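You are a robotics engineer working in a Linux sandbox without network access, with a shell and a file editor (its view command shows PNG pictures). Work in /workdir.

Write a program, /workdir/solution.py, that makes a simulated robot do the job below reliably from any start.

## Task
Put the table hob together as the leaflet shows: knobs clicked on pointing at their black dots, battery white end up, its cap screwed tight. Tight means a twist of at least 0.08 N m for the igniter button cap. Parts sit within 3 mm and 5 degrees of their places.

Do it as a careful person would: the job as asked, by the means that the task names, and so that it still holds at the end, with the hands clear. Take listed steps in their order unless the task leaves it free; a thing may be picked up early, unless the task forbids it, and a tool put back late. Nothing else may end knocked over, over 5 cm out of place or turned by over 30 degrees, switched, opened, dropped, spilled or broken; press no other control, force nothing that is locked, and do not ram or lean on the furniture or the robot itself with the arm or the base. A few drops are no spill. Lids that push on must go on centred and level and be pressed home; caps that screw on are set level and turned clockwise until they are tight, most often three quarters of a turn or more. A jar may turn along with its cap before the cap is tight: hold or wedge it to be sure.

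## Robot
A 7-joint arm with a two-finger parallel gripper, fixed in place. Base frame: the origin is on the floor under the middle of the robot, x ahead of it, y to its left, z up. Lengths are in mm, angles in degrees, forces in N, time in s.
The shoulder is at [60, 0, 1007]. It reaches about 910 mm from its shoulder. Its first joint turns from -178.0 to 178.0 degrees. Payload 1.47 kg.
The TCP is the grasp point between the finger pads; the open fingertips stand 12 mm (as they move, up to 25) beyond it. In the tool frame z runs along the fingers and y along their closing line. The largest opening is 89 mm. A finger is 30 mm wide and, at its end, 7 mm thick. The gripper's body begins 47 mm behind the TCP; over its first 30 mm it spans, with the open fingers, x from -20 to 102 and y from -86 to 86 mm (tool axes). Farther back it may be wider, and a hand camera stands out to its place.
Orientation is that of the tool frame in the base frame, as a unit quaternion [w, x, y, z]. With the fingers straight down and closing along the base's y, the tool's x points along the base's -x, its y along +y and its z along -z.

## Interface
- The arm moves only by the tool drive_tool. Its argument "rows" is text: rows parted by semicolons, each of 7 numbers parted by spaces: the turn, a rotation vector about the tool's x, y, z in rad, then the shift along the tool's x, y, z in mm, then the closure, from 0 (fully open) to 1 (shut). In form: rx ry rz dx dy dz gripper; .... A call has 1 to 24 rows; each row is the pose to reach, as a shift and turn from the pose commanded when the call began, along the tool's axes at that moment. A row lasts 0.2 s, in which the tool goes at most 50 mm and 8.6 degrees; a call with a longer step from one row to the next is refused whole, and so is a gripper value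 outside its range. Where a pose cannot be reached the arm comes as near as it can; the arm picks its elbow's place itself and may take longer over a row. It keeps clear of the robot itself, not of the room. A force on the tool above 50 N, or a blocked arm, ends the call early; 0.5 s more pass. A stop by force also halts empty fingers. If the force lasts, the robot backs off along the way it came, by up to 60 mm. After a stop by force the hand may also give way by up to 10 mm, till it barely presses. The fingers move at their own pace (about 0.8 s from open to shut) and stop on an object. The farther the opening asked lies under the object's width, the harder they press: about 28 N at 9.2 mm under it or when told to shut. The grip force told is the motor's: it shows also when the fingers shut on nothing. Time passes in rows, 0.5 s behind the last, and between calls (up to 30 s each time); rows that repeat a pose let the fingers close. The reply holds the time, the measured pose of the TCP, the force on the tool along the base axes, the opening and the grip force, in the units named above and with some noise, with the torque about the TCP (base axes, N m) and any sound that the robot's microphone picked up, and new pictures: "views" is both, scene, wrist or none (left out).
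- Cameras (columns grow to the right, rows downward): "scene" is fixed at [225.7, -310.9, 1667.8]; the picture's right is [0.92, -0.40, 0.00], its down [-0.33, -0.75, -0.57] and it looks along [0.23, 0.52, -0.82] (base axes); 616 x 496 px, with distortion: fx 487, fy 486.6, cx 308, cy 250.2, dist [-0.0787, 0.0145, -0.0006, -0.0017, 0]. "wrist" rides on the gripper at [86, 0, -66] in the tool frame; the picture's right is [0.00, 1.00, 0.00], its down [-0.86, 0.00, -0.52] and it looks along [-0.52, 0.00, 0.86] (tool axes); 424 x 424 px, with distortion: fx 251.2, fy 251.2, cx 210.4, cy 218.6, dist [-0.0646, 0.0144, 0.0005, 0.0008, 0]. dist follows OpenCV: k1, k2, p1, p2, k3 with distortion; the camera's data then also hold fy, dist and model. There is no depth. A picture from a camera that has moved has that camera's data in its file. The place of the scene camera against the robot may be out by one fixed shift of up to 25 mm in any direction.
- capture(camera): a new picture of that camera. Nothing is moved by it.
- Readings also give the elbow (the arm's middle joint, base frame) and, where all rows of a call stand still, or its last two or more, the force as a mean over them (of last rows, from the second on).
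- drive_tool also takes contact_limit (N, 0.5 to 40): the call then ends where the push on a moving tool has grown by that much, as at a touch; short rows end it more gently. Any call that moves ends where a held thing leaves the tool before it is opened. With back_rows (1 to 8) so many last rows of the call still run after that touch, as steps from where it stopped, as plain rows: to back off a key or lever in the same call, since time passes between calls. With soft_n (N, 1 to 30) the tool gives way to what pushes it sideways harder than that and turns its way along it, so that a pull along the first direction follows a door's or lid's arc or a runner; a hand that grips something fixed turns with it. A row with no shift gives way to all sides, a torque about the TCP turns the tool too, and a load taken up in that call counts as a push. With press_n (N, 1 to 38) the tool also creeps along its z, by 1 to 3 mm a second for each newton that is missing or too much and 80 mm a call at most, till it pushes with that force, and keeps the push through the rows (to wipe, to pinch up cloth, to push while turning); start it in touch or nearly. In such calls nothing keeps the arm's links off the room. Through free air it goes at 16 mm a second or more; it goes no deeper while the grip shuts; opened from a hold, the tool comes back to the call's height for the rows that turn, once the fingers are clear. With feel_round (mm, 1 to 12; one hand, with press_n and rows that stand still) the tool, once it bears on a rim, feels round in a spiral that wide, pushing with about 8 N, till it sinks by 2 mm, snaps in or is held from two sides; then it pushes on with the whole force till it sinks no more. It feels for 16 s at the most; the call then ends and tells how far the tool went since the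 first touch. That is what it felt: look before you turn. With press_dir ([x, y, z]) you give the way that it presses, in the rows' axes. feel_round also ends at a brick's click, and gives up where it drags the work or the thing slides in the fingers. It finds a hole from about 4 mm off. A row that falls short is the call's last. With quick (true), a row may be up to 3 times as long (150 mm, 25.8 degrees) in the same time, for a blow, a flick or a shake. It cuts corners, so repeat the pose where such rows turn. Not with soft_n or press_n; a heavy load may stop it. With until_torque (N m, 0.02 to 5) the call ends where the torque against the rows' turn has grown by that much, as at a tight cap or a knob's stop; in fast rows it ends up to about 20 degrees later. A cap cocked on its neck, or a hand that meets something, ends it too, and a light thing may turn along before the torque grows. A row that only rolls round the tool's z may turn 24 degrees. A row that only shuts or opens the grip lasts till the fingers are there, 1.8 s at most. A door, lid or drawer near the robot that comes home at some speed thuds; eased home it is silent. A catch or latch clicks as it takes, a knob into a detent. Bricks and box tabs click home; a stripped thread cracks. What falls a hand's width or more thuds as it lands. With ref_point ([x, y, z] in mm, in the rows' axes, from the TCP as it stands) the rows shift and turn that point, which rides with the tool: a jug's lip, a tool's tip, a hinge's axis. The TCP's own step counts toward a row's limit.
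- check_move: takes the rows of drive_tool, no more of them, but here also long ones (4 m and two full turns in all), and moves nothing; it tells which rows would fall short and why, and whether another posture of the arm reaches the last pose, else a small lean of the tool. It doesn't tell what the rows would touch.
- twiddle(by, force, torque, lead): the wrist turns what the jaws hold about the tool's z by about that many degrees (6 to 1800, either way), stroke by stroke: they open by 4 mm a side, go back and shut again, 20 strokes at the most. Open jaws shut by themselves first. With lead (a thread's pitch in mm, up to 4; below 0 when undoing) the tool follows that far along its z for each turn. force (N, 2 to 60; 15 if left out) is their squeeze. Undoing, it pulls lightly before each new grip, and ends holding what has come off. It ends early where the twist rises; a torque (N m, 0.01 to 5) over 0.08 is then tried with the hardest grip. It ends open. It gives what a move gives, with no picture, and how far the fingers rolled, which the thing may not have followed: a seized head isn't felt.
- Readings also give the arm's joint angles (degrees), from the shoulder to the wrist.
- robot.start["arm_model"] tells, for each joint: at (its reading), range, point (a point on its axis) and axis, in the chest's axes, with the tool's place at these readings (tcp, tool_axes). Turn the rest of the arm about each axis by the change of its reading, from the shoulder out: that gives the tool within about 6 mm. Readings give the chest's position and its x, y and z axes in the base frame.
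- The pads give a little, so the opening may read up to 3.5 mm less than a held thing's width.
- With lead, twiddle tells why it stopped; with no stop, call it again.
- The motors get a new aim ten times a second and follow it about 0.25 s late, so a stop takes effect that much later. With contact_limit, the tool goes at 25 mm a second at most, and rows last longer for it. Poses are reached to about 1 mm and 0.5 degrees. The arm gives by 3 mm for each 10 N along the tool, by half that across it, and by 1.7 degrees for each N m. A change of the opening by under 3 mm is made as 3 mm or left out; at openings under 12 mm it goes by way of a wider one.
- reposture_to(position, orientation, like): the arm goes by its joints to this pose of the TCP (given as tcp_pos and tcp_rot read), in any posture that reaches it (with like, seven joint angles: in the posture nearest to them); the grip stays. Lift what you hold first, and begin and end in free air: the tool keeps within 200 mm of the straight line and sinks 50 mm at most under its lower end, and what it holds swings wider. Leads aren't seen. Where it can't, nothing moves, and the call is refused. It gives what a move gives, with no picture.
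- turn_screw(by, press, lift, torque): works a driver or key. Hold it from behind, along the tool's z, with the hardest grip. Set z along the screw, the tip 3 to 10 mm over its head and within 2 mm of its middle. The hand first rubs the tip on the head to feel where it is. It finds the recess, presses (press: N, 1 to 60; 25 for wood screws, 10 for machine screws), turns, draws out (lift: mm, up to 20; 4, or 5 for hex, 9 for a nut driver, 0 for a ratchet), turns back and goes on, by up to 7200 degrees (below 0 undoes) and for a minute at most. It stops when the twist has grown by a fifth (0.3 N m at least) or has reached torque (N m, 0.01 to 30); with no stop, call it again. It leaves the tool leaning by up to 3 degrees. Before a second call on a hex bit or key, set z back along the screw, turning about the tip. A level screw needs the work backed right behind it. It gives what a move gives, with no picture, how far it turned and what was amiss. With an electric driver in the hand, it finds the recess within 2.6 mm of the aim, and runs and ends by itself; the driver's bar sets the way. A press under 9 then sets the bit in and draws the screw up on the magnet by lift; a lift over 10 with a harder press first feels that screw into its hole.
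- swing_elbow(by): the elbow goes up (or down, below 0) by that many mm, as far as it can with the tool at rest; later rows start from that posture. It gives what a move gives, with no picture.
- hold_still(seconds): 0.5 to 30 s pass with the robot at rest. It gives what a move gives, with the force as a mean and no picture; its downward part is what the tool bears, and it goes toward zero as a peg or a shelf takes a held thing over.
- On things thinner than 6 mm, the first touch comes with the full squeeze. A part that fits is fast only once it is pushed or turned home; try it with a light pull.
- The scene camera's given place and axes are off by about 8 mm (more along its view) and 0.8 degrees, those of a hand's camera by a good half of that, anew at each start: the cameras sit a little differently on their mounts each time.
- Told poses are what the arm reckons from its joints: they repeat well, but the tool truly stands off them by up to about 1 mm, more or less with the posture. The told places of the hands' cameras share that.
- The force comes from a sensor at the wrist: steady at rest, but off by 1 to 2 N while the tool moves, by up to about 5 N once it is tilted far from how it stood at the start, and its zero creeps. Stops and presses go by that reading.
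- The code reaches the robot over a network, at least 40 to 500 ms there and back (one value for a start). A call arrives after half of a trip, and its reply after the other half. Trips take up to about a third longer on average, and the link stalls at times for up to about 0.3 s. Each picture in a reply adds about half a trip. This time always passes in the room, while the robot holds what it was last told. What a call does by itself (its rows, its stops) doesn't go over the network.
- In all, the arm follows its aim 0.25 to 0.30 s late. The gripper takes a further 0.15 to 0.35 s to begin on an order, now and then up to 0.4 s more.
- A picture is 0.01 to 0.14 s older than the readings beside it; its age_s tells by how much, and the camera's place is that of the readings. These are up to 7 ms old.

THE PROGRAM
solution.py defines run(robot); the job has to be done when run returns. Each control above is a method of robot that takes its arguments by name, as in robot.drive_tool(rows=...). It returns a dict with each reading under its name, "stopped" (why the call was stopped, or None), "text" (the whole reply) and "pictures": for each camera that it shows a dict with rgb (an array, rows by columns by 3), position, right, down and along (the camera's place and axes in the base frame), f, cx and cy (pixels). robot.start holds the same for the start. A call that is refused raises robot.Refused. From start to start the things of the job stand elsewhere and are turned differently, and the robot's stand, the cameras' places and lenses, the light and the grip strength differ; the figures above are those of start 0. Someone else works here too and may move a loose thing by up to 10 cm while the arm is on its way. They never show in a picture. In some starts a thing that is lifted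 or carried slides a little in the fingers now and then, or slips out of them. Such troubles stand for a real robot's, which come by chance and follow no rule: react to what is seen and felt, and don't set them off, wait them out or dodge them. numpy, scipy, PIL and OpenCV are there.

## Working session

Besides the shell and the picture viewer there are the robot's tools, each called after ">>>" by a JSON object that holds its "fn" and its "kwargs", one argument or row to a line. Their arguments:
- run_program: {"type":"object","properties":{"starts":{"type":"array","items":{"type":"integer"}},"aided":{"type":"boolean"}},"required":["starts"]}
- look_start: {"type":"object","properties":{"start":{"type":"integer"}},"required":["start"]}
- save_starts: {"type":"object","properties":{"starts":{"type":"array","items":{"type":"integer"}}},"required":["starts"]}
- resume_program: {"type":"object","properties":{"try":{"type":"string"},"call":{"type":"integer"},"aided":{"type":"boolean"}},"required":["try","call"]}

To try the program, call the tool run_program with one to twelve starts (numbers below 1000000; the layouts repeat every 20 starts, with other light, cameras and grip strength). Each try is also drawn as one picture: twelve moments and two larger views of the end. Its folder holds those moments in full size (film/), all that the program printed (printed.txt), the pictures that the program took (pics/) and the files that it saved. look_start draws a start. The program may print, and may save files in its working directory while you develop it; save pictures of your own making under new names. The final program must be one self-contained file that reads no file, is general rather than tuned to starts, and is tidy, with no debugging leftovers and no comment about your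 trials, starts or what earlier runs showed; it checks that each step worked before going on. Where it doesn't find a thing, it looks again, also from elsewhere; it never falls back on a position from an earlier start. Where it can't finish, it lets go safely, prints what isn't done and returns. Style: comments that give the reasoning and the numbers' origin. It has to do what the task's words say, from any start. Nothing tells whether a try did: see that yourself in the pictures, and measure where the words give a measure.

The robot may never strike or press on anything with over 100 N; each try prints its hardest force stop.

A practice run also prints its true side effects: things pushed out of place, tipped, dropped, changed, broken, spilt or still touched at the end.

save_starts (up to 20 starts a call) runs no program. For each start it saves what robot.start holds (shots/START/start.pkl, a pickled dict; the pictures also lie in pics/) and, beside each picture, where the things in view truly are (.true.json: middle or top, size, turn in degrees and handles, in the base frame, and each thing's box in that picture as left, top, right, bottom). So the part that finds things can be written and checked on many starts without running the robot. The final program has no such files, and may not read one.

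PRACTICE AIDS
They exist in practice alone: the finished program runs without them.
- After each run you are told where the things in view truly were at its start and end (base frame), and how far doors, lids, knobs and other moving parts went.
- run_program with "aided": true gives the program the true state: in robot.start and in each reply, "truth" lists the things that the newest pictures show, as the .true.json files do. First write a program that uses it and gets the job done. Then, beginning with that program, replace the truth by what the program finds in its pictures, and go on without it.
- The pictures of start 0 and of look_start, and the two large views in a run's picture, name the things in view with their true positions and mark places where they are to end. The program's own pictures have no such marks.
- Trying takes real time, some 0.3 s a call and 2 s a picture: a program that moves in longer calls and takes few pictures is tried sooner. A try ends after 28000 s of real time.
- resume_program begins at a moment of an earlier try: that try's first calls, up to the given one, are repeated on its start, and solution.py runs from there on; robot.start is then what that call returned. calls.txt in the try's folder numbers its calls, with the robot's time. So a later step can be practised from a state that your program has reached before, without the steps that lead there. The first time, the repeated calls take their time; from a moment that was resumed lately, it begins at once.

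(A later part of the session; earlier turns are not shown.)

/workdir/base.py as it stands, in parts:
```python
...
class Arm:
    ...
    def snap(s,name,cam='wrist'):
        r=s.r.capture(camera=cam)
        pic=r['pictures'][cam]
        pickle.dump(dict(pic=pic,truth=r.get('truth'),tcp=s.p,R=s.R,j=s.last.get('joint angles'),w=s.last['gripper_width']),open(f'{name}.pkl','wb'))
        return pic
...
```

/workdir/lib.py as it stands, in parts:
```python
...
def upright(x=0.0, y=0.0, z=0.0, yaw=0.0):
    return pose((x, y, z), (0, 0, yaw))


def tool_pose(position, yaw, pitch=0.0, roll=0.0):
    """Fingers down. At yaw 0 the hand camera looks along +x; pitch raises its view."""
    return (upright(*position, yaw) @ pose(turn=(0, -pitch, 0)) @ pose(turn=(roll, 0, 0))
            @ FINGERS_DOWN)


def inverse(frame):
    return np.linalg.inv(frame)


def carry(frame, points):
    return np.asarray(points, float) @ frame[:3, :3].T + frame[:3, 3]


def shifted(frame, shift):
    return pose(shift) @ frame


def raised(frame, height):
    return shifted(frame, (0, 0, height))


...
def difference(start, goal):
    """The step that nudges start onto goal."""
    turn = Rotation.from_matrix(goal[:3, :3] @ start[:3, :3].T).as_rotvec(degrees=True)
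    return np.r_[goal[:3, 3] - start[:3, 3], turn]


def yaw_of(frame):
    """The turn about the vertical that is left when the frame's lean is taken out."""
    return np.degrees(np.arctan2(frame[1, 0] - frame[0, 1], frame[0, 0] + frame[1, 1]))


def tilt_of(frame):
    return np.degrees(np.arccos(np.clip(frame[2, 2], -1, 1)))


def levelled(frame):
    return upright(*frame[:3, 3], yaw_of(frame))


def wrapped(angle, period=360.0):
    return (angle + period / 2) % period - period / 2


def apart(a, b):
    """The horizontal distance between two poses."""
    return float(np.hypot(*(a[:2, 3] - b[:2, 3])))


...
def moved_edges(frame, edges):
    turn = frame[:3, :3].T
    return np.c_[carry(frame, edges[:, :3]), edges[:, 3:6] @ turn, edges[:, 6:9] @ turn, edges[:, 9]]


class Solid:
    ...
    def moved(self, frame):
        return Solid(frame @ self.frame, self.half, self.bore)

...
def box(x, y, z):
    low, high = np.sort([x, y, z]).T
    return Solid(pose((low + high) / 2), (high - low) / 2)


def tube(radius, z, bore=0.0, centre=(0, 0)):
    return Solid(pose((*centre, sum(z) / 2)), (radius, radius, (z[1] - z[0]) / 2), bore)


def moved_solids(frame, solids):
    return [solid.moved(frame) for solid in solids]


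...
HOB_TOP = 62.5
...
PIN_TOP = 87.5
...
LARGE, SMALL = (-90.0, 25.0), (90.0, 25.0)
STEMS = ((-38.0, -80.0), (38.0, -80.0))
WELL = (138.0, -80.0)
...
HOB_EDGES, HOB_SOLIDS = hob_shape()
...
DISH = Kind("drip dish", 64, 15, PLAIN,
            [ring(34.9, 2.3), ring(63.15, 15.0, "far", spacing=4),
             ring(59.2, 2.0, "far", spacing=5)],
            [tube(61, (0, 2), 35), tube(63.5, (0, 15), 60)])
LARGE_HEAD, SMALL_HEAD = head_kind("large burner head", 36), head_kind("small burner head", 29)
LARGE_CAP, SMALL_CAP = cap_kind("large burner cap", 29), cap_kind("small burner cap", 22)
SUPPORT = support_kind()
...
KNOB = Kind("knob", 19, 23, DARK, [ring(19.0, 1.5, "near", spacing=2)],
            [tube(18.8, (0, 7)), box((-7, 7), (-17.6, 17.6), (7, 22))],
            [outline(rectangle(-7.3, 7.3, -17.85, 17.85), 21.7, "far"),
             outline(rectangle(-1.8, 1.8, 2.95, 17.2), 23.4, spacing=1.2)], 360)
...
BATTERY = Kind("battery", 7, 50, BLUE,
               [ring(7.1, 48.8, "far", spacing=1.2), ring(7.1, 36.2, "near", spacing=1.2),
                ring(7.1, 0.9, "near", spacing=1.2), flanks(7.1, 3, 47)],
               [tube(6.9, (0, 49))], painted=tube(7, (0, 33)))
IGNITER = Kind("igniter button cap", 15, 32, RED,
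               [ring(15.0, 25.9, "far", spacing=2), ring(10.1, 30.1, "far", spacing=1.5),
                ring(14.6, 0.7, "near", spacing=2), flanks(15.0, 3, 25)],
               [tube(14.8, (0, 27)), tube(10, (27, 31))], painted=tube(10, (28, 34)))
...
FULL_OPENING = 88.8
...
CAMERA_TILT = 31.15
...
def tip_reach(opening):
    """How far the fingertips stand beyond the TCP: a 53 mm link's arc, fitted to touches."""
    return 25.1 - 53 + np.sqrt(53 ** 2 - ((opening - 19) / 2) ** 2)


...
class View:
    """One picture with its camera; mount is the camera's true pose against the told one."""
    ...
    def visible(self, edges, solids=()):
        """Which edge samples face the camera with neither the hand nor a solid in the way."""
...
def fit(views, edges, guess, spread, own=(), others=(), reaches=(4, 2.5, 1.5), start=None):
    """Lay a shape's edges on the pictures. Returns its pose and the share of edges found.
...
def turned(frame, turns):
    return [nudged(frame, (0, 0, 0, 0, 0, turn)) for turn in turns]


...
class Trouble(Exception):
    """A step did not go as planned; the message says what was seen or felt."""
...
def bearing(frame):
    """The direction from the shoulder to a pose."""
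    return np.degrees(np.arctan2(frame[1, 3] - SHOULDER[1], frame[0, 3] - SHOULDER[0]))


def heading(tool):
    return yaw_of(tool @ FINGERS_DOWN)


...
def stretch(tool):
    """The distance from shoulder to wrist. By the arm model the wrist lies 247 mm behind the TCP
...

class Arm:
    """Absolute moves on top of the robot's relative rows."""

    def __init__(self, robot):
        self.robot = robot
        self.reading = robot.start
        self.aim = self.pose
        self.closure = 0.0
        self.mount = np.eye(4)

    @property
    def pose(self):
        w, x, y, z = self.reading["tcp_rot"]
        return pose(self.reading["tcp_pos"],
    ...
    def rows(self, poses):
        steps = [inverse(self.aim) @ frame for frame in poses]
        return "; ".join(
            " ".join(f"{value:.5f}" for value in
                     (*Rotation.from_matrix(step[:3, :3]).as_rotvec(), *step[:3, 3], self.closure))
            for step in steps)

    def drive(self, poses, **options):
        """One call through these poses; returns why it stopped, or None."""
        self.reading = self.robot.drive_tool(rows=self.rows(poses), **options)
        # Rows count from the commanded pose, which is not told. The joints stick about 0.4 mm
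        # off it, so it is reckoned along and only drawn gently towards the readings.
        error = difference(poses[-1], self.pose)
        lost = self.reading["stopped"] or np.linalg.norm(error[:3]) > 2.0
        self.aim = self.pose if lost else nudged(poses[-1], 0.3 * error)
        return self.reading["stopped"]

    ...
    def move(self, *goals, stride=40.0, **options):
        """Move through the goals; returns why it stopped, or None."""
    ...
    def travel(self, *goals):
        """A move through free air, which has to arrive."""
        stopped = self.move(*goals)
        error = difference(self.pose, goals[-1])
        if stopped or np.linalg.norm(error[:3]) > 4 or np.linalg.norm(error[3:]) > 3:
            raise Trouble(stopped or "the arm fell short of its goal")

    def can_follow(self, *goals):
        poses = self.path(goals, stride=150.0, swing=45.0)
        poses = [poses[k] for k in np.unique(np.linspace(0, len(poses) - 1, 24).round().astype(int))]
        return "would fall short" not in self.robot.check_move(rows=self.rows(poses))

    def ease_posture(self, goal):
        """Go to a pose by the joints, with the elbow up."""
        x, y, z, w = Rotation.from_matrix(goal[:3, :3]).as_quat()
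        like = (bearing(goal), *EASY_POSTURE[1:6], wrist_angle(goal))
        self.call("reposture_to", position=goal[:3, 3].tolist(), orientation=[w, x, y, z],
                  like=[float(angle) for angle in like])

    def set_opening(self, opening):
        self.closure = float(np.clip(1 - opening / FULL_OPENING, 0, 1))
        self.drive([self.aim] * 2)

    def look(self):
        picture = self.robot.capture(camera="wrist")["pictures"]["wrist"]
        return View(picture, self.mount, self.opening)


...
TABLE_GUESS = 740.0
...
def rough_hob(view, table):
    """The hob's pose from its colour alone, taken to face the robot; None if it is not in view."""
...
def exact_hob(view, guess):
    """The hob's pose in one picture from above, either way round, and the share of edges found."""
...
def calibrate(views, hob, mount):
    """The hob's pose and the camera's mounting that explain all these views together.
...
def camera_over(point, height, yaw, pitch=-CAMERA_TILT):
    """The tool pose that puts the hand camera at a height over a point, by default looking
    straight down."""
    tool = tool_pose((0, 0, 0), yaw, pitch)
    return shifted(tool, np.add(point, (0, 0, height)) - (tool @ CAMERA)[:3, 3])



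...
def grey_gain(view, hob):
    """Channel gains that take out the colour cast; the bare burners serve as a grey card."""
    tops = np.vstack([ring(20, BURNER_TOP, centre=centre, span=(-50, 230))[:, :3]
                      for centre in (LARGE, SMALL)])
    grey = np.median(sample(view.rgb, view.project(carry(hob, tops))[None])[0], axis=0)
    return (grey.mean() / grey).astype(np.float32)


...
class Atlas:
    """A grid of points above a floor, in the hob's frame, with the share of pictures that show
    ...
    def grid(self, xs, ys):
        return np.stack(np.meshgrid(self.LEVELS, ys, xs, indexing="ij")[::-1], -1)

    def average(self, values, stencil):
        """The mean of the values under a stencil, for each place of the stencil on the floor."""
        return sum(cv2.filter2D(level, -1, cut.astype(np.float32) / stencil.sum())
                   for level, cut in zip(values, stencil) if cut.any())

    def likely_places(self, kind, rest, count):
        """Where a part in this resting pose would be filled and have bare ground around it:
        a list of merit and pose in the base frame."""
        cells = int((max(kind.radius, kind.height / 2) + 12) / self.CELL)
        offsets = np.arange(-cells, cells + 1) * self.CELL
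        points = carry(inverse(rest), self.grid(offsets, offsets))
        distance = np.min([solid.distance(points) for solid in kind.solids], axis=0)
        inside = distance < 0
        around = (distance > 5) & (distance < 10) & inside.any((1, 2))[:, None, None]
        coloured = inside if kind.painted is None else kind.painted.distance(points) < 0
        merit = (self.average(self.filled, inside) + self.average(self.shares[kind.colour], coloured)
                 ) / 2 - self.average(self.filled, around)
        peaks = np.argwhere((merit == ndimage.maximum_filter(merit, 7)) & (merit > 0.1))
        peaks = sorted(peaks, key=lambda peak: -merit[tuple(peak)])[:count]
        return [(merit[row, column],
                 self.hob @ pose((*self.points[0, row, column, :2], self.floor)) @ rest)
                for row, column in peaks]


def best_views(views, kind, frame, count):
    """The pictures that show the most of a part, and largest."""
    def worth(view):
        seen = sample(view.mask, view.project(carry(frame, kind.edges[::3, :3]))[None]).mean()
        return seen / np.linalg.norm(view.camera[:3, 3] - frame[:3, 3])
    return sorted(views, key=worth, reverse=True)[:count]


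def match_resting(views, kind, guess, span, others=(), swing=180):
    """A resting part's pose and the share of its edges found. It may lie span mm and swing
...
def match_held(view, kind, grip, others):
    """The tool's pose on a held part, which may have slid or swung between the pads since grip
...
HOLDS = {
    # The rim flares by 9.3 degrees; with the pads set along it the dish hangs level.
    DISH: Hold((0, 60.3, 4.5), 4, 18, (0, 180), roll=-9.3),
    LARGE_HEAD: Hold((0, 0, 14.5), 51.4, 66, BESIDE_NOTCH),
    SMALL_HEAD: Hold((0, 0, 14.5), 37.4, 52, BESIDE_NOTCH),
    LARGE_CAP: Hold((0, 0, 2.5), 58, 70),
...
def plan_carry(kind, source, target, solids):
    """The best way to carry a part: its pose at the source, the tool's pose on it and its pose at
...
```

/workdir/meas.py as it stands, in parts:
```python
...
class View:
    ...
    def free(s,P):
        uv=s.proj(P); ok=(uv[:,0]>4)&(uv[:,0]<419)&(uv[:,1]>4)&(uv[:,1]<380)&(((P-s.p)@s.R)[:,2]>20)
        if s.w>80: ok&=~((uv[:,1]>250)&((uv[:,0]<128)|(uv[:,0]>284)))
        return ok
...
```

```bash
cd /workdir; python - <<'EOF'
s=open('src/f_parts.py').read()
i=s.index("    def likely_places"); j=s.index("def best_views")
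s=s[:i]+'''    def merit(self, kind, rest):
        """For each place, how well a part in this pose is filled and has bare ground around it."""
        cells = int((max(kind.radius, kind.height / 2) + 12) / self.CELL)
        offsets = np.arange(-cells, cells + 1) * self.CELL
        points = carry(inverse(rest), self.grid(offsets, offsets))
        distance = np.min([solid.distance(points) for solid in kind.solids], axis=0)
        inside = distance < 0
        around = (distance > 5) & (distance < 10) & inside.any((1, 2))[:, None, None]
        coloured = inside if kind.painted is None else kind.painted.distance(points) < 0
        body = self.average(self.filled, inside) + self.average(self.shares[kind.colour], coloured)
        return body / 2 - self.average(self.filled, around)

    def likely_places(self, kind, rest, count):
        """The best few places for a part in this resting pose: merits and poses in the base frame."""
        lying = 30 < tilt_of(rest) < 150
        rests = turned(rest, range(0, 360, 20) if lying else range(0, 90, 22 if kind is SUPPORT else 90))
        rests = [upright(yaw=yaw_step) @ rest for yaw_step in
                 (range(0, 360, 20) if lying else (0, 22, 45, 67) if kind is SUPPORT else (0,))]
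        merits = np.array([self.merit(kind, frame) for frame in rests])
        merit, which = merits.max(0), merits.argmax(0)
        peaks = np.argwhere((merit == ndimage.maximum_filter(merit, 7)) & (merit > 0.1))
        peaks = sorted(map(tuple, peaks), key=lambda peak: -merit[peak])[:count]
        return [(merit[peak], self.hob @ pose((*self.points[0][peak][:2], self.floor))
                 @ rests[which[peak]]) for peak in peaks]

    def bare(self):
        """The cells where bare ground was seen."""
        return (self.count[1] > 0.5) & (self.filled[1] < 0.5)


'''.replace("        rests = turned(rest, range(0, 360, 20) if lying else range(0, 90, 22 if kind is SUPPORT else 90))\n","")+s[j:]
open('src/f_parts.py','w').write(s)
s=open('src/d_arm.py').read()
s=s.replace('''class Arm:''','''def drawn_in(tool):
    """The pose itself or, beyond the arm's stretch, the first one on the way to the shoulder."""
    inward = carry(upright(yaw=bearing(tool)), (-5, 0, 0))
    for _ in range(40):
        if stretch(tool) > 628:
            tool = shifted(tool, inward)
    return tool


class Arm:''')
s=s.replace('''        self.mount = np.eye(4)

    @property
    def pose''','''        self.mount = np.eye(4)
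        self.heard = ""

    @property
    def pose''')
s=s.replace('''        self.reading = self.robot.drive_tool(rows=self.rows(poses), **options)
''','''        self.reading = self.robot.drive_tool(rows=self.rows(poses), **options)
        self.heard += str(self.reading.get("heard", ""))
''')
s=s.replace('''        lost = self.reading["stopped"] or np.linalg.norm(error[:3]) > 2.0
''','''        lost = self.reading["stopped"] or "press_n" in options or np.linalg.norm(error[:3]) > 2.0
''')
i=s.index("    def can_follow"); j=s.index("    def ease_posture")
s=s[:i]+s[j:]
open('src/d_arm.py','w').write(s)
EOF
cat > src/h_bench.py <<'EOF'

# ---------------------------------------------------------------------------------------------
# What stands on the table, and the hand's ways above it
# ---------------------------------------------------------------------------------------------

class Part:
    def __init__(self, kind, frame):
        self.kind, self.pose, self.seated = kind, frame, False

    @property
    def solids(self):
        return moved_solids(self.pose, self.kind.solids)


KIT = {DISH: 2, LARGE_HEAD: 1, SMALL_HEAD: 1, LARGE_CAP: 1, SMALL_CAP: 1, SUPPORT: 2, KNOB: 2,
       BATTERY: 1, IGNITER: 1}
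# Camera places (x, y, height, yaw) in the hob's frame. They show the table on three sides of the
# hob at least twice over, and the hob itself from near and far and with the hand turned both ways.
STATIONS = ((-200, 0, 360, 340), (-200, -170, 360, 0), (30, -190, 300, 0), (20, -30, 250, 0),
            (0, -100, 280, 270), (-20, -30, 250, 180), (-30, -190, 300, 180),
            (220, -170, 360, 180), (250, 0, 360, 190))
# The leaflet stands behind the hob and leans back by about 29 degrees.
LEAFLET = box((-260, 260), (0, 200), (-100, 330)).moved(pose((0, 115, 0), (-27, 0, 0)))
TABLE = box((-900, 900), (-400, 400), (-50, 0))
# The TCP's height over the table while the empty hand travels.
CRUISE = 215.0


class Bench:
    """The hob, the parts and the obstacles, as the hand camera last showed them."""

    def __init__(self, arm):
        self.arm, self.parts = arm, []
        self.hob = self.gain = self.atlas = None
        self.sides, self.strangers = (-400.0, 400.0), []

    def local(self, frame):
        return inverse(self.hob) @ frame

    def hiding(self, part=None):
        """The solids that can hide a part from the camera."""
        return (moved_solids(self.hob, HOB_SOLIDS)
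                + [solid for other in self.parts if other is not part for solid in other.solids])

    def obstacles(self, part):
        """The solids that the hand keeps clear of. A wall may stand at either end of the table."""
        walls = [box((side, side + np.sign(side) * 200), (-900, 900), (-100, 900))
                 for side in self.sides]
        return self.hiding(part) + moved_solids(self.hob, [TABLE, LEAFLET, *walls, *self.strangers])

    def station(self, x, y, height, yaw, pitch=-25):
        return drawn_in(camera_over(carry(self.hob, (x, y, 0)), height, yaw_of(self.hob) + yaw, pitch))

    def relax(self):
        """With the upper arm near upright, joints 1 and 3 wind against each other as the arm
        moves. They are unwound over the middle of the table, where there is room to swing."""
        if abs(self.arm.reading["joint angles"][2]) > 50:
            middle = self.station(0, -60, 330, 270, 0)
            self.arm.travel(middle)
            self.arm.ease_posture(middle)

    def fly(self, goal, height):
        """Rise to a height over the table and go above the goal. The hand turns only where its
        camera and wrist, 200 mm from the TCP at the most, pass clear of walls and leaflet."""
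        ends = [drawn_in(raised(tool, self.hob[2, 3] + height - tool[2, 3]))
                for tool in (self.arm.aim, goal)]
        inner = []
        for tool in ends:
            x, y = self.local(tool)[:2, 3]
            shift = (np.clip(x, self.sides[0] + 200, self.sides[1] - 200) - x, min(y, 60) - y, 0)
            inner.append(shifted(tool, self.hob[:3, :3] @ shift))
        way = [self.arm.aim, ends[0], *inner, ends[1]]
        self.arm.travel(*[b for a, b in zip(way, way[1:]) if not np.allclose(a, b)] or ends[1:])

    def find_hob(self):
        """Find the hob's colour with the scene camera, or else with the hand camera from above
        several places; then find its edges in a picture from right above it."""
        arm, picture = self.arm, self.arm.robot.start["pictures"]["scene"]
        self.hob = rough_hob(View(picture, np.eye(4)), TABLE_GUESS)
        for direction in (0, -45, 45, 0):
            if self.hob is None:
                point = carry(upright(yaw=direction), (520, 0, TABLE_GUESS))
                arm.travel(camera_over(point, 450, direction + 180))
                self.hob = rough_hob(arm.look(), TABLE_GUESS)
            if self.hob is not None:
                arm.travel(self.station(0, 10, 420, 270, -CAMERA_TILT))
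                if abs(arm.reading["joint angles"][2]) > 30:
                    arm.ease_posture(arm.aim)
                view = arm.look()
                self.hob, share = exact_hob(view, self.hob)
                if share > 0.5:
                    return view
                self.hob = rough_hob(view, TABLE_GUESS)
        raise Trouble("the hob was not found")

    def tour(self, shift=0):
        """Pictures from all stations; a shift gives other viewpoints for a second look."""
        views = []
        for x, y, height, yaw in STATIONS:
            if yaw == 270:
                self.relax()
            self.arm.travel(self.station(x, y + shift, height, yaw + shift / 3))
            views.append(self.arm.look())
        return views

    def survey(self):
        """Find the hob, measure the camera's mounting on it and find the parts."""
        self.arm.set_opening(FULL_OPENING)
        views = [self.find_hob()]
        for shift in (0, -40):
            views += self.tour(shift)
            self.hob, self.arm.mount, share = calibrate(views, self.hob, self.arm.mount)
            if share > 0.6:
                self.gain = grey_gain(views[0], self.hob)
                return self.find_parts(views)
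        raise Trouble("the pictures of the hob do not agree")

    def look_again(self, shift=0):
        """Find all loose parts anew."""
        self.arm.set_opening(FULL_OPENING)
        self.fly(self.station(*STATIONS[4]), CRUISE)
        self.find_parts(self.tour(shift))

    def loose(self, kind):
        return [part for part in self.parts if part.kind is kind and not part.seated]

    def missing(self):
        return [kind for kind, count in KIT.items()
                if sum(part.kind is kind for part in self.parts) < count]

    def find_parts(self, views):
        """Replace the loose parts by those that the pictures show. What is not upright on the
        table has fallen: it is looked for on the hob too, and in its other resting poses."""
        self.parts = [part for part in self.parts if part.seated]
        self.atlas = Atlas(views, self.gain, self.hob, 0, (-480, 540), (-380, 210))
        self.claim(views, [(self.atlas, kind, np.eye(4)) for kind in self.missing()], 0.95)
        if self.missing():
            top = Atlas(views, self.gain, self.hob, HOB_TOP, (-200, 200), (-140, 140))
            self.claim(views, [(atlas, kind, rest) for kind in self.missing()
                               for atlas in (self.atlas, top) for rest in resting_poses(kind)], 0.7)
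        self.map_room()

    def claim(self, views, searches, least):
        """Check each search's likely places by their edges, and take the best that are free."""
        found, hiding = [], self.hiding()
        for atlas, kind, rest in searches:
            for merit, frame in atlas.likely_places(kind, rest, KIT[kind] + 4):
                if not self.taken(kind, frame):
                    chosen = best_views(views, kind, frame, 3)
                    frame, share = match_resting(chosen, kind, frame, 4, hiding)
                    found.append((share + merit / 2, kind, frame))
        for score, kind, frame in sorted(found, key=lambda entry: -entry[0]):
            if score > least and kind in self.missing() and not self.taken(kind, frame):
                self.parts.append(Part(kind, frame))

    def taken(self, kind, frame):
        middle = frame @ pose((0, 0, kind.height / 2))
        return any(apart(middle, part.pose) < min(kind.radius, part.kind.radius) + 3
                   for part in self.parts)

    def map_room(self):
        """The table's ends, and things on it that belong to some other job."""
        atlas = self.atlas
        places, bare = atlas.points[0], atlas.bare()
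        columns = places[0, bare.mean(0) > 0.1, 0]
        self.sides = (columns.min() - atlas.CELL, columns.max() + atlas.CELL)
        strange = atlas.filled[2] > 0.5
        for part in self.parts:
            middle = carry(self.local(part.pose), (0, 0, part.kind.height / 2))
            reach = max(part.kind.radius, part.kind.height / 2) + 12
            strange &= np.linalg.norm(places[..., :2] - middle[:2], axis=-1) > reach
        labels, count = ndimage.label(ndimage.binary_opening(strange, np.ones((4, 4))))
        circles = [cv2.minEnclosingCircle(places[labels == k + 1][:, :2].astype(np.float32))
                   for k in range(count)]
        # Larger patches are the floor, the wall and the leaflet. Heights are not known.
        self.strangers = [tube(radius + 3, (0, 45), 0, centre) for centre, radius in circles
                          if radius < 45 and centre[1] > places[bare.mean(1) > 0.3, 0, 1].min()]

    def free_spot(self, kind, near):
        """An upright pose on bare table with room for the fingers, as near to a pose as may be."""
        places = self.atlas.points[0]
        room = ndimage.distance_transform_edt(self.atlas.bare()) * self.atlas.CELL
        cost = (np.linalg.norm(places[..., :2] - self.local(near)[:2, 3], axis=-1)
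                + 20 * np.maximum(kind.radius + 35 - room, 0))
        return self.hob @ upright(*places.reshape(-1, 3)[cost.argmin(), :2])


def resting_poses(kind):
    """The ways in which a part can lie on level ground, about the point under its middle."""
    poses = [np.eye(4)]
    if kind in (BATTERY, IGNITER):
        poses.append(pose((0, kind.height / 2, kind.radius), (90, 0, 0)))
    return poses

EOF
cat > src/i_job.py <<'EOF'

# ---------------------------------------------------------------------------------------------
# The job
# ---------------------------------------------------------------------------------------------

class Step:
    """A part and its place on the hob.

    height: of its foot when it has been set there. entry: how far above that it can first touch.
    on: the sort of part that it is centred on, if not on the hob itself.
    """

    def __init__(self, words, kind, centre, height, entry, on=None):
        self.words, self.kind, self.entry, self.on = words, kind, entry, on
        self.seat = upright(*centre, height)


# The leaflet's order. Heights are those of parts that were felt home.
STEPS = (
    Step("left drip dish", DISH, LARGE, HOB_TOP, 14),
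    Step("right drip dish", DISH, SMALL, HOB_TOP, 14),
    Step("large burner head", LARGE_HEAD, LARGE, 67, 11),
    Step("small burner head", SMALL_HEAD, SMALL, 67, 11),
    Step("large burner cap", LARGE_CAP, LARGE, 86, 7, LARGE_HEAD),
    Step("small burner cap", SMALL_CAP, SMALL, 86, 7, SMALL_HEAD),
    Step("left pan support", SUPPORT, LARGE, HOB_TOP, 15, DISH),
    Step("right pan support", SUPPORT, SMALL, HOB_TOP, 15, DISH),
    Step("left knob", KNOB, STEMS[0], 66, 12),
    Step("right knob", KNOB, STEMS[1], 66, 12),
    Step("battery", BATTERY, WELL, 41, 34),
    Step("igniter button cap", IGNITER, WELL, 71, 20),
)
ATTEMPTS = 6


def misfit_of(kind, frame, seat):
    """How far a part lies from its seat: mm aside, mm too high, degrees of lean and of turn."""
    turn = wrapped(yaw_of(frame) - yaw_of(seat), kind.period) if kind.period else 0.0
    return apart(frame, seat), frame[2, 3] - seat[2, 3], tilt_of(frame), abs(turn)


def is_home(kind, frame, seat):
    """The task allows 3 mm and 5 degrees; the margin is for the camera's own error."""
    aside, high, lean, turn = misfit_of(kind, frame, seat)
    return aside < 2.4 and abs(high) < 2.6 and lean < 4 and turn < 4


class Job:
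    def __init__(self, robot):
        self.arm = Arm(robot)
        self.bench = Bench(self.arm)
        # The part in the hand, the tool's pose on it, and where it was taken from.
        self.held = self.grip = self.source = None

    # ----- Taking hold -----

    def look_at(self, part):
        """Measure a loose part from close by. Someone may have moved it or its neighbours."""
        bench, view = self.bench, self.arm.look()
        frame, share = match_resting([view], part.kind, part.pose, 5, bench.hiding(part), 8)
        note("look", part.kind.name, difference(part.pose, frame).round(1), round(share, 2))
        if share < 0.6:
            raise Trouble("it is not where it was seen")
        for other in bench.parts:
            if other is not part and not other.seated and apart(other.pose, frame) < 140:
                kind, hiding = other.kind, bench.hiding(other)
                if view.visible(moved_edges(other.pose, kind.edges), hiding + other.solids).sum() > 25:
                    if match_resting([view], kind, other.pose, 4, hiding, 8)[1] < 0.35:
                        raise Trouble(f"the {kind.name} beside it is not where it was seen")
        return frame

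    def pick(self, part, target):
        """Grip a part and lift it; returns the target, turned to suit the grip."""
        arm, bench, kind, hold = self.arm, self.bench, part.kind, HOLDS[part.kind]
        part.pose, grip, target = plan_carry(kind, part.pose, target, bench.obstacles(part))
        tool = part.pose @ grip
        top = max(carry(solid.frame, (0, 0, 0))[2] for solid in part.solids)
        arm.closure = 0.0
        bench.fly(tool, CRUISE)
        # The open fingers stay above the battery, the tallest of the loose things but a support.
        over = part.pose[2, 3] + 72 - tool[2, 3]
        arm.travel(raised(tool, max(over, 35)))
        part.pose = self.look_at(part)
        tool = part.pose @ grip
        arm.set_opening(hold.opening)
        if arm.move(tool, stride=5, contact_limit=5) and arm.pose[2, 3] > tool[2, 3] + 2:
            raise Trouble("the fingers met something on their way down")
        arm.set_opening(0)
        note("gripped", arm.opening, arm.reading["ft_force"])
        # The pads give, so the opening reads up to 3.5 mm low.
        if not max(hold.width - 4, 1) < arm.opening < hold.width + 4:
            raise Trouble(f"the fingers closed to {arm.opening:.0f} mm, not on the part")
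        self.held, self.source, self.grip = part, part.pose, inverse(part.pose) @ arm.pose
        return target

    def check_grip(self):
        """Measure how the held part sits in the fingers now; returns the picture."""
        part, view = self.held, self.arm.look()
        if self.arm.opening < max(HOLDS[part.kind].width - 4, 1):
            raise Trouble("it slipped out of the fingers")
        grip, share = match_held(view, part.kind, self.grip, self.bench.hiding(part))
        note("held", difference(view.tool @ inverse(self.grip), view.tool @ inverse(grip)).round(1), round(share, 2))
        if share > 0.5:
            self.grip = grip
        part.pose = self.arm.pose @ inverse(self.grip)
        return view

    def carry_over(self, target):
        """Lift the held part 25 mm clear of all that stands about, and take it over the target."""
        arm, bench = self.arm, self.bench
        tallest = max([PIN_TOP] + [bench.local(part.pose)[2, 3] + part.kind.height
                                   for part in bench.parts if part is not self.held])
        for tool in (arm.aim, None):
            tool = target @ self.grip if tool is None else tool
            skin = np.vstack([solid.skin(10) for solid in self.held.kind.solids])
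            hang = max(tool[2, 3] - carry(frame @ inverse(self.grip), skin)[:, 2].min() + frame[2, 3] - tool[2, 3]
                       for frame in (arm.aim, tool))
            bench.fly(tool, tallest + 25 + hang)
            self.check_grip()

    # ----- Setting down -----

    def aim_at(self, seat, height):
        """Hold the part a height over its seat. The hob is measured in the same picture as the
        part, so that the arm's and the camera's errors drop out; returns the seat as seen."""
        arm, bench = self.arm, self.bench
        seen = seat
        for _ in range(3):
            arm.travel(raised(seen @ self.grip, height))
            view = self.check_grip()
            hiding = [solid for part in bench.parts for solid in part.solids]
            hob, share = fit([view], HOB_EDGES, bench.hob, (1, 1, 0, 0, 0, 0.05), HOB_SOLIDS, hiding,
                             (3, 2, 1.5))
            seen = hob @ bench.local(seat) if share > 0.55 else seat
            note("hob", difference(seat, seen).round(1)[:2], round(share, 2))
            error = difference(arm.pose, raised(seen @ self.grip, height))
            if np.linalg.norm(error[:3]) < 2 and np.linalg.norm(error[3:]) < 2:
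                break
        arm.travel(raised(seen @ self.grip, height))
        return seen

    def lower(self, seat):
        """Go down till the part bears. A touch on a chamfer stops the arm too, so it goes on for
        as long as it still sinks."""
        arm, goal = self.arm, seat @ self.grip
        for _ in range(4):
            before = arm.pose[2, 3]
            stopped = arm.move(raised(goal, -3), stride=2.5, contact_limit=4)
            note("lower", round(arm.pose[2, 3] - goal[2, 3], 1), arm.reading["ft_force"], stopped and stopped[:45])
            if stopped and "left the tool" in stopped:
                raise Trouble("it slipped out of the fingers")
            if not stopped or arm.pose[2, 3] < goal[2, 3] + 1.2 or arm.pose[2, 3] > before - 0.7:
                break

    def insert(self, step, seat):
        """Set the held part into its seat; where it catches, feel round or aim anew."""
        arm, kind = self.arm, step.kind
        for attempt in range(3):
            if kind is DISH:
                # The ignition pin stands 11.5 mm above the burner, close to the dish's hole.
                self.aim_at(seat, step.entry + 16)
            seen = self.aim_at(seat, step.entry + 4)
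            self.lower(seen)
            self.check_grip()
            note("set", np.round(misfit_of(kind, self.held.pose, seen), 1))
            if not is_home(kind, self.held.pose, seen) and attempt:
                arm.drive([arm.aim] * 3, press_n=8, feel_round=3)
                self.lower(seen)
                self.check_grip()
                note("felt", np.round(misfit_of(kind, self.held.pose, seen), 1))
            if is_home(kind, self.held.pose, seen):
                return
            arm.travel(raised(arm.aim, seen[2, 3] + step.entry + 4 - self.held.pose[2, 3]))
        raise Trouble("it does not go into its place")

    def click_on(self):
        """Push the held knob down its stem, harder each time, till it is heard to snap."""
        for force in (15, 22, 30):
            if "snap" in self.arm.heard or "click" in self.arm.heard:
                return
            self.arm.move(raised(self.arm.aim, -12), stride=2.5, contact_limit=force)
            note("push", force, self.arm.heard)
        if "snap" not in self.arm.heard and "click" not in self.arm.heard:
            raise Trouble("it does not click on")

    def screw_tight(self, seat):
        """Screw the cap down in strokes of three quarters of a turn, with a light push.

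        The thread's pitch is 2 mm and it runs for three turns. Asked for 6 mm under the cap's
        width, the fingers slip at about 0.35 N m, so they cannot strip it.
        """
        arm, axis, turned_by = self.arm, levelled(self.held.pose), 0.0
        for _ in range(9):
            arm.set_opening(HOLDS[IGNITER].opening)
            self.held = None
            foot = upright(*axis[:2, 3], max(axis[2, 3] - turned_by / 180, seat[2, 3] - 6))
            start = tool_pose(carry(foot, (0, 0, 13 + tip_reach(30))), bearing(foot) + 180 + 135)
            arm.travel(start)
            arm.set_opening(24)
            start = arm.aim
            stopped = arm.drive([start @ upright(yaw=11.25 * k) for k in range(1, 25)],
                                press_n=5, until_torque=0.15)
            stroke = (heading(start) - heading(arm.pose) + 10) % 360 - 10
            turned_by += stroke
            note("stroke", round(stroke), round(arm.pose[2, 3] - start[2, 3], 1), arm.reading["ft_force"], arm.reading["wrist_torque"], arm.opening, stopped and stopped[:45])
            if stopped and self.twist_holds():
                return
        raise Trouble("it does not get tight")

    def twist_holds(self):
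        """Turn on in small steps. The cap is tight once it bears twice the 0.08 N m asked for
        while the hand stands still; single readings scatter by 0.04 N m."""
        arm = self.arm
        for _ in range(10):
            arm.drive([arm.aim @ upright(yaw=2)] * 2)
            twists = [arm.reading["wrist_torque"][2]]
            while twists[-1] > 0.12 and len(twists) < 3:
                arm.drive([arm.aim])
                twists.append(arm.reading["wrist_torque"][2])
            note("twist", twists)
            if len(twists) == 3 and np.mean(twists) > 0.16:
                return True
        return False

    def let_go(self, kind):
        """Open just enough, rise till the fingers are clear of everything, and open wide."""
        arm = self.arm
        arm.set_opening(HOLDS[kind].opening)
        self.held = None
        arm.travel(raised(arm.aim, max(self.bench.hob[2, 3] + 165 - arm.aim[2, 3], 40)))
        arm.set_opening(FULL_OPENING)

    def confirm(self, part, seat):
        """Look at a part that was let go, from a second side if need be; is it in its seat?"""
        bench, kind, views = self.bench, part.kind, []
        for yaw in (None, 290):
            if yaw:
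                bench.fly(bench.station(*bench.local(seat)[:2, 3], 260, yaw, -15), CRUISE)
            views.append(self.arm.look())
            hiding, turn = (kind.solids, bench.hiding(part)), 3 if kind.period else 0
            frame, share = fit(views, kind.edges, part.pose, (2, 2, 2, 2, 2, turn), *hiding)
            note("confirm", np.round(misfit_of(kind, frame, seat), 1), round(share, 2))
            if share > 0.55 and is_home(kind, frame, seat):
                flat = upright(*frame[:2, 3], seat[2, 3], yaw_of(frame))
                part.pose = fit(views, kind.edges, flat, (1, 1, 0, 0, 0, turn), *hiding, (2, 1.5))[0]
                return True
        return False

    # ----- One step of the leaflet -----

    def seat_of(self, step):
        seat = self.bench.hob @ step.seat
        for part in self.bench.parts:
            if part.seated and part.kind is step.on and apart(part.pose, seat) < 5:
                seat[:2, 3] = part.pose[:2, 3]
        return seat

    def attempt(self, step):
        arm, bench, kind, seat = self.arm, self.bench, step.kind, self.seat_of(step)
        if not bench.loose(kind):
            raise Trouble("it was not found")
        part = min(bench.loose(kind), key=lambda part: apart(part.pose, seat))
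        bench.relax()
        seat = self.pick(part, seat)
        self.carry_over(seat)
        arm.heard = ""
        self.insert(step, seat)
        if kind is KNOB:
            self.click_on()
            seat = raised(seat, -1)
        if kind is IGNITER:
            self.screw_tight(seat)
            part.pose = seat = raised(seat, -6)
        self.let_go(kind)
        if not self.confirm(part, seat):
            raise Trouble("it is not seen in its place")
        part.seated = True

    def get_clear(self, kind):
        """After a trouble: put a held part back where it came from, and lift the open hand."""
        arm = self.arm
        if self.held and arm.opening > max(HOLDS[kind].width - 4, 1):
            try:
                self.carry_over(self.source)
                arm.travel(raised(self.source @ self.grip, 15))
                self.lower(self.source)
            except Trouble as trouble:
                print(f"While putting it back: {trouble}")
        self.let_go(kind)

    def complete(self, step):
        for attempt in range(ATTEMPTS):
            note("STEP", step.words, attempt, self.arm.reading["time_s"])
            try:
                if attempt:
                    self.bench.look_again(-40 * (attempt % 3 == 2))
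                self.attempt(step)
                return True
            except (Trouble, self.arm.robot.Refused) as trouble:
                print(f"{step.words}: {trouble}")
                self.get_clear(step.kind)
        return False


def run(robot):
    job, left = Job(robot), list(STEPS)
    try:
        job.bench.survey()
        while left and job.complete(left[0]):
            left.pop(0)
        job.bench.fly(job.bench.station(0, -60, 330, 270, 0), CRUISE + 50)
    except (Trouble, robot.Refused) as trouble:
        print(f"Stopped: {trouble}")
    print("Not done: " + ", ".join(step.words for step in left) if left else "The hob is together.")
EOF
cat > src/z_dev.py <<'EOF'

import pickle
LOG=open('log.txt','w')
def note(*a): print(*a,file=LOG,flush=True)
_print=print
def print(*a,**k):
    _print(*a,**k)
    if 'file' not in k: _print('!!',*a,file=LOG,flush=True)
_look=Arm.look; _n=[0]
def _l(self):
    picture=self.robot.capture(camera="wrist")["pictures"]["wrist"]; _n[0]+=1
    import sys; tag=sys._getframe(1).f_code.co_name
    pickle.dump(dict(pic=picture,w=self.opening,mount=self.mount),open(f'{_n[0]:03d}_{tag}.pkl','wb'))
    if tag not in('tour',): _print(f'[{_n[0]}]',end=' ',file=LOG)
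    return View(picture,self.mount,self.opening)
Arm.look=_l
_fp=Bench.find_parts
def _f(self,views):
    _fp(self,views)
    note('PARTS',_n[0],'hob',self.hob[:3,3].round(1),round(yaw_of(self.hob),1),'mount',difference(np.eye(4),self.arm.mount).round(1),'sides',self.sides,'strangers',len(self.strangers),'missing',[k.name for k in self.missing()])
    note('   ',[(p.kind.name[:7],*self.local(p.pose)[:3,3].round().astype(int).tolist(),round(tilt_of(p.pose))) for p in self.parts if not p.seated])
    pickle.dump((self.hob,self.arm.mount,self.gain,[(p.kind.name,p.pose,p.seated) for p in self.parts]),open(f'state{_n[0]:03d}.pk','wb'))
Bench.find_parts=_f
EOF
cat > mk.sh <<'EOF'
cd /workdir; cat src/[a-w]_*.py > lib.py; cat lib.py src/z_dev.py > solution.py; python -m py_compile solution.py
EOF
sh mk.sh
```

```text
(no output)
```

>>> {"fn": "run_program", "kwargs": {
  "starts": [1]
}}

```text
start 1: the program ran to its end; ended at 616 s after 402 calls; force stops 0; side effects: none; picture: runs/015_start1/film.png
truly, at the start (base frame, mm): drip dish middle [396.0, 330.0, 747.0], turned -176.0 degrees; large burner head middle [370.0, 186.0, 753.0], turned -117.0 degrees; large burner cap middle [390.0, 77.0, 747.0], turned 176.0 degrees; pan support middle [572.0, 336.0, 767.0], turned -99.0 degrees; drip dish middle [418.0, -243.0, 747.0], turned -177.0 degrees; small burner head middle [375.0, -87.0, 753.0], turned -58.0 degrees; small burner cap middle [363.0, 1.0, 747.0], turned 172.0 degrees; pan support middle [574.0, -215.0, 767.0], turned -91.0 degrees; battery middle [329.0, 54.0, 765.0], turned 179.0 degrees; hob knob middle [295.0, 100.0, 752.0], turned 170.0 degrees; hob knob middle [298.0, -227.0, 752.0], turned 22.0 degrees; igniter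 button cap middle [290.0, -121.0, 756.0], turned -92.0 degrees; table hob middle [555.0, 50.0, 784.0], turned -90.0 degrees; tap knob middle [335.0, -360.0, 755.0], turned 180.0 degrees
truly, at the end (base frame, mm): drip dish middle [580.0, 139.0, 809.0], turned 156.0 degrees; large burner head middle [580.0, 140.0, 820.0], turned -87.0 degrees; large burner cap middle [580.0, 140.0, 833.0], turned -155.0 degrees; pan support middle [580.0, 139.0, 829.0], turned -90.0 degrees; drip dish middle [580.0, -40.0, 809.0], turned -146.0 degrees; small burner head middle [581.0, -40.0, 820.0], turned -86.0 degrees; small burner cap middle [580.0, -40.0, 833.0], turned -172.0 degrees; pan support middle [582.0, -41.0, 829.0], turned -90.0 degrees; hob knob middle [475.0, 88.0, 816.0], turned -90.0 degrees; hob knob middle [475.0, 12.0, 816.0], turned -90.0 degrees; igniter button cap middle [475.0, -88.0, 821.0], turned -78.0 degrees; table hob middle [555.0, 50.0, 784.0], turned -90.0 degrees; leaflet middle [789.0, 76.0, 873.0], turned -91.0 degrees
battery: it does not go into its place
battery: the hand cannot get at it
The hob is together.
```

```bash
cd /workdir; cut -c1-170 runs/015_start1/log.txt | tr '\n' ';' | sed 's/;STEP/\nSTEP/g; s/  */ /g; s/stopped in row [0-9]*: the force on the tool chang[a-z ]*/F/g'
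```

```text
[1] PARTS 10 hob [555.2 49.6 739.3] -90.0 mount [-0.5 1.6 -7.9 -0. 0.1 -0. ] sides (np.float64(-387.0), np.float64(540.0)) strangers 6 missing []; [('igniter', 172, -265, 0, 0), ('knob', 277, -257, 0, 0), ('small b', 49, -192, 0, 0), ('small b', 137, -180, 0, 0), ('large b', -136, -185, 0, 0), ('large b', -27, -
STEP left drip dish 0 38.3;[11] look drip dish [-0.8 -0.4 0. 0. 0. 0. ] 0.92;gripped 4.4 [-0.1, -0.5, 0.3];[12] held [-1.6 -0.6 0.1 -0.2 -0.2 0. ] 0.86;[13] held [-0.1 0.2 -0.1 -0. 0.1 -0. ] 0.86;[14] held [-0. -0. -0.1 0.1 -0.1 -0. ] 0.9;hob [-0.1 0.1] 0.85;[15] held [-0.1 0.1 -0.3 0. -0. 0. ] 0.92;hob [-0.6 0.1] 0.96;lower -0.8 [0.4, -0.2, 0.4] stopped in row 11: the force on the tool chan;[16] held [ 0.2 -0.1 0.4 0.1 0. 0. ] 0.82;set [ 0. -0.3 0.2 0. ];[17] confirm [ 0.7 -0.4 1.2 0. ] 0.68
STEP right drip dish 0 80.6;[18] look drip dish [-0. 1.4 0. 0. 0. 0. ] 0.84;gripped 4.4 [0.5, -0.2, 0.1];[19] held [-1. 1.2 0.1 -0.2 0.3 -0. ] 0.8;[20] held [-0. -0.2 -0.1 -0.4 -0.1 0. ] 0.76;[21] held [ 0. 0.2 -0.2 0.1 -0. -0. ] 0.83;hob [-0.3 0.5] 0.67;[22] held [-0.3 0.3 -0.5 0.1 -0.1 -0. ] 0.83;hob [-0.3 0.5] 0.92;lower -1.1 [0.1, -0.5, 0.3] stopped in row 11: the force on the tool chan;[23] held [ 0.2 -0.6 0.9 -0. 0.1 -0. ] 0.64;set [ 0.5 -0.1 0. 0. ];[24] confirm [ 0.1 -0.4 1.1 0. ] 0.55;[25] confirm [ 0.2 -0. 0.6 0. ] 0.74
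STEP large burner head 0 113.7;[26] look large burner head [-0.4 0. 0. 0. 0. -3.2] 0.85;gripped 52.0 [0.5, -0.2, 0.0];[27] held [ 0.3 0.2 0.6 0.1 0.8 -0. ] 0.63;[28] held [ 0.1 0.1 -0. -0.1 -0.2 0. ] 0.59;[29] held [-0.6 -0.5 -0.4 -0.5 0.3 -0. ] 0.61;hob [-0.7 -0.2] 0.96;lower 0.7 [0.4, 0.9, 0.2] stopped in row 10: the force on the tool chan;[30] held [-0.4 -0.3 -0.2 -0.4 0.7 -0. ] 0.83;set [0.3 0.5 0.7 0.2];[31] confirm [0.7 0.6 0.4 1.3] 0.81
STEP small burner head 0 138.0;[32] look small burner head [ 0.1 0.2 0. 0. 0. -8. ] 0.85;gripped 37.6 [0.6, -0.4, 0.0];[33] held [ 0.3 -0.6 1. 0.3 1.1 -0. ] 0.56;[34] held [ 2.1 -0.5 1.5 -0.7 -3.4 0.1] 0.58;[35] held [-1. -0.2 -0.4 0.1 0.8 -0. ] 0.71;hob [-1. 0.7] 0.76;lower 9.5 [1.3, -0.2, 0.3] F;lower 9.7 [3.2, -0.8, 0.3] F;[36] held [-0.6 0.4 -0.5 -0.1 0.5 0. ] 0.74;set [0.7 9.2 0.3 0.1];[37] held [-0.3 0.2 -0.1 0.2 0.4 0. ] 0.73;hob [-0.9 0.6] 0.75;lower 9.1 [0.8, 0.1, 0.7] F;lower 9.1 [1.1, 0.3, 0.9] F;[38] held [-0.3 0.1 -0.2 0.2 0.4 0. ] 0.79;set [0.9 8.9 0.5 0.1];lower 1.0 [0.4, -0.3, 1.0] F;[39] held [-0.3 0.2 0.3 0.3 1. 0. ] 0.44;felt [1.8 1. 0.3 1. ];[40] confirm [1.5 1.7 0.9 2.5] 0.8
STEP large burner cap 0 174.2;[41] look large burner cap [-0.3 0.4 0. 0. 0. 0. ] 0.92;gripped 57.6 [0.9, -0.1, 0.4];[42] held [-0.5 0.1 -1.3 1. 3.9 0. ] 1.0;[43] held [ 0. 0. -0.1 0.1 0.1 0. ] 0.65;[44] held [-0.1 0. -0. 0.1 0.1 0. ] 0.78;hob [-0.1 -0.3] 1.0;lower 1.1 [0.5, -0.3, -1.0] F;[45] held [ 0.3 -0. -0.1 -0. 0.3 -0. ] 0.62;set [0.9 0.9 0.3 0. ];[46] confirm [0.4 0.6 2.9 0. ] 0.97
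STEP small burner cap 0 197.8;[47] look small burner cap [-0.6 0.4 0. 0. 0. 0. ] 0.96;gripped 43.6 [0.5, -0.1, 0.4];[48] held [-0. -0.1 0. 0. -0.1 -0. ] 0.95;[49] held [-3.1 0.3 -3.7 0.1 8.9 -0.1] 0.72;[50] held [ 0.5 0.1 0.2 0. -0.1 0. ] 0.59;hob [-0.1 0.1] 1.0;lower -0.2 [0.3, -0.6, 0.3] F;[51] held [-0.2 -0.3 0.2 -0.1 -1. -0. ] 0.67;set [0.7 0. 1.2 0. ];[52] confirm [0.2 2.2 2.2 0. ] 0.81
STEP left pan support 0 222.2;[53] look pan support [-0. -0. 0. 0. 0. -0.1] 0.94;gripped 6.0 [0.5, -0.1, 0.9];[54] held [-0.2 -0. 0.1 -0. 0.3 0. ] 0.95;[55] held [-0. -0. -0.1 -0.2 0.1 -0. ] 0.94;[56] held [-0.1 0. -0.2 0. 0.1 -0. ] 0.96;hob [-0.1 -0.1] 0.78;lower 0.1 [0.2, -0.3, -0.1] stopped in row 11: the force on the tool chan;[57] held [ 0. -0.1 -0.7 0.1 -0.1 0. ] 0.81;set [ 0.3 -0.5 0.3 0.2];[58] confirm [ 0.4 -0.5 0.1 0.2] 0.97
STEP right pan support 0 250.3;[59] look pan support [-0.4 0.7 0. 0. 0. -0.1] 0.97;gripped 6.0 [0.5, -0.5, 0.6];[60] held [-0. -0.5 0.2 0.1 -0.1 -0. ] 0.97;[61] held [ 0.1 -0.1 0.2 -0. -0.1 0. ] 0.95;[62] held [ 0.2 -0.2 0. -0.2 -0.2 0. ] 0.97;hob [ 0.2 -0.2] 0.71;lower 0.5 [0.7, -0.1, -1.4] stopped in row 11: the force on the tool chan;[63] held [-0.2 0. -0.6 -0.1 0.1 0. ] 0.74;set [0.2 0.1 0.2 0.3];[64] confirm [ 1.2 -0.4 0.1 0.4] 0.77
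STEP left knob 0 276.9;[65] look knob [0.1 0.1 0. 0. 0. 0.6] 0.86;gripped 14.0 [0.4, 0.0, 0.5];[66] held [ 0.2 0.1 0.8 0.8 -0.3 -0. ] 1.0;[67] held [ 0.2 0. 0.3 0.1 0.2 -0.1] 1.0;[68] held [ 0.2 -0. 0.2 0. 0.1 0.1] 1.0;hob [-0.1 0.1] 1.0;lower 0.6 [0.3, -0.2, 1.1] stopped in row 10: the force on the tool chan;[69] held [ 0.2 -0.1 0.1 -0.1 -0. 0.2] 1.0;set [0.1 0.8 0.3 0.2];push 15 snap;[70] confirm [0. 0. 0.5 0.1] 0.93
STEP right knob 0 305.5;[71] look knob [-0.1 0.2 0. 0. 0. 0.4] 0.82;gripped 14.0 [0.5, 0.1, 0.2];[72] held [ 0. 0.1 0.5 -1.1 -0.4 0.3] 1.0;[73] held [ 0.1 -0. 0.2 0.1 0. 0.2] 1.0;[74] held [ 0.3 0.1 0.3 0. -0.2 -0.2] 1.0;hob [-0.3 0.1] 0.93;lower 0.7 [0.3, -0.1, 0.9] stopped in row 10: the force on the tool chan;[75] held [ 0.1 -0. 0.1 0. -0.3 0.1] 1.0;set [0.4 0.8 0.4 0.1];push 15 snap;[76] confirm [0.3 0.3 0.1 0.5] 0.92
STEP battery 0 335.9;[77] look battery [-0.4 0.3 0. 0. 0. 0. ] 0.96;gripped 14.0 [0.4, 0.2, 0.3];[78] held [ 0.1 -0.1 0.5 0.4 0.2 0. ] 0.97;[79] held [-0.6 0. -0.3 -0.3 0.4 0. ] 1.0;[80] held [ 0.6 -0.1 -0.1 -0.1 -0.9 0. ] 0.9;hob [-0.1 0.1] 0.89;lower -2.9 [0.6, 0.2, 0.3] None;[81] held [ 0. 0.1 0. -0. 0. -0. ] 1.0;set [ 0.2 -2.8 0.2 0. ];[82] held [ 0. -0.1 -0.1 -0. -0.1 -0. ] 0.85;hob [0.4 0. ] 0.81;lower -3.0 [0.7, 0.0, 1.0] None;[83] held [ 0.1 -0.1 0.1 0.1 0.1 -0. ] 1.0;set [ 0.3 -2.9 0.2 0. ];lower -3.1 [0.4, 0.9, 0.7] None;[84] held [-0.1 0.1 0.2 -0.1 -0. -0. ] 1.0;felt [ 0.8 -2.9 0.1 0. ];[85] held [ 0.4 -0. 0. -0.1 -0.5 -0. ] 0.93;hob [-0.1 0.2] 0.81;lower -2.7 [0.8, 0.1, 0.5] None;[86] held [ 0.1 -0. 0.1 0. 0.1 -0. ] 1.0;set [ 0.3 -2.6 0.2 0. ];lower -3.0 [0.6, -0.1, 0.8] None;[87] held [-0. 0. 0.1 -0. -0. 0. ] 1.0;felt [ 0.6 -2.9 0.3 0. ];!! battery: it does not go into its place;[88] held [-1.1 0.2 -0.6 -0. 0.8 0. ] 1.0;[89]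 held [ 0.8 0.2 0.8 0.5 -0.2 0. ] 0.95;lower 0.5 [0.3, 0.0, 1.0] stopped in row 10: the force on the tool chan
STEP battery 1 403.1;PARTS 98 hob [555.2 49.6 739.3] -90.0 mount [-0.5 1.6 -7.9 -0. 0.1 -0. ] sides (np.float64(-387.0), np.float64(540.0)) strangers 7 missing []; [('igniter', 171, -265, 0, 0), ('battery', 495, 127, 7, 90)];!! battery: the hand cannot get at it
STEP battery 2 436.9;PARTS 107 hob [555.2 49.6 739.3] -90.0 mount [-0.5 1.6 -7.9 -0. 0.1 -0. ] sides (np.float64(-387.0), np.float64(534.0)) strangers 8 missing []; [('igniter', 171, -265, 0, 0), ('battery', -4, -225, 0, 0)];[108] look battery [-0.4 -0.1 0. 0. 0. 0. ] 0.97;gripped 14.0 [0.5, 0.2, 0.5];[109] held [ 0.2 0.1 0.6 -0.5 0.1 -0. ] 0.92;[110] held [-0.6 -0. -0.4 0. 0.3 -0. ] 1.0;[111] held [ 0.6 -0.4 0. -0.3 -0.8 0. ] 0.95;hob [-0.3 0.1] 0.89;lower -2.8 [0.6, -0.1, 0.3] None;[112] held [-0. 0.1 0. -0. 0. -0. ] 1.0;set [ 0.7 -2.8 0.2 0. ];[113] held [ 0.1 0. -0.1 0.1 -0.2 0. ] 0.93;hob [-0.1 0.1] 0.81;lower -2.9 [0.5, 0.2, 2.3] None;[114] held [ 0. 0. 0. 0. 0. -0.] 1.0;set [ 0.4 -2.9 0.1 0. ];lower -2.7 [0.9, 0.1, 0.9] None;[115] held [-0.1 -0. 0.1 0. -0. -0. ] 1.0;felt [ 0.4 -2.5 0.2 0. ];[116] confirm [ 0. -1.6 0.2 0. ] 0.94
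STEP igniter button cap 0 511.1;[117] look igniter button cap [-0.3 0.3 0. 0. 0. 0. ] 0.94;gripped 30.0 [0.7, 0.0, 0.5];[118] held [ 0.1 -0.7 0.3 -2. -3.3 0. ] 0.85;[119] held [-0.4 0.2 -0.2 0.1 0.2 -0. ] 0.96;[120] held [-0. 0. -0. 0.1 -0.1 0. ] 0.74;hob [-0.2 0.1] 0.69;lower 0.1 [0.8, -0.1, 0.9] stopped in row 12: the force on the tool chan;[121] held [ 0.5 -0.1 -0.1 0.2 0.3 0. ] 0.8;set [0.3 0. 0.4 0. ];stroke 270 -1.3 [-1.4, 0.3, 4.3] [0.04, 0.18, 0.02] 29.6 None;stroke 270 -2.1 [-1.2, 0.4, 5.0] [0.02, 0.18, 0.03] 29.6 None;stroke 270 -1.5 [-1.3, 0.1, 4.5] [0.04, 0.15, 0.03] 29.6 None;stroke 265 -1.7 [0.6, -0.1, 0.6] [0.04, 0.09, -0.13] 29.6 stopped in row 24: the torque grew by the amo;twist [0.13, 0.1];twist [0.12];twist [0.16, 0.1];twist [0.12];twist [0.12];twist [0.27, 0.2, 0.12];[122] confirm [0.5 0.3 0.5 0. ] 0.99;!! The hob is together.;
```

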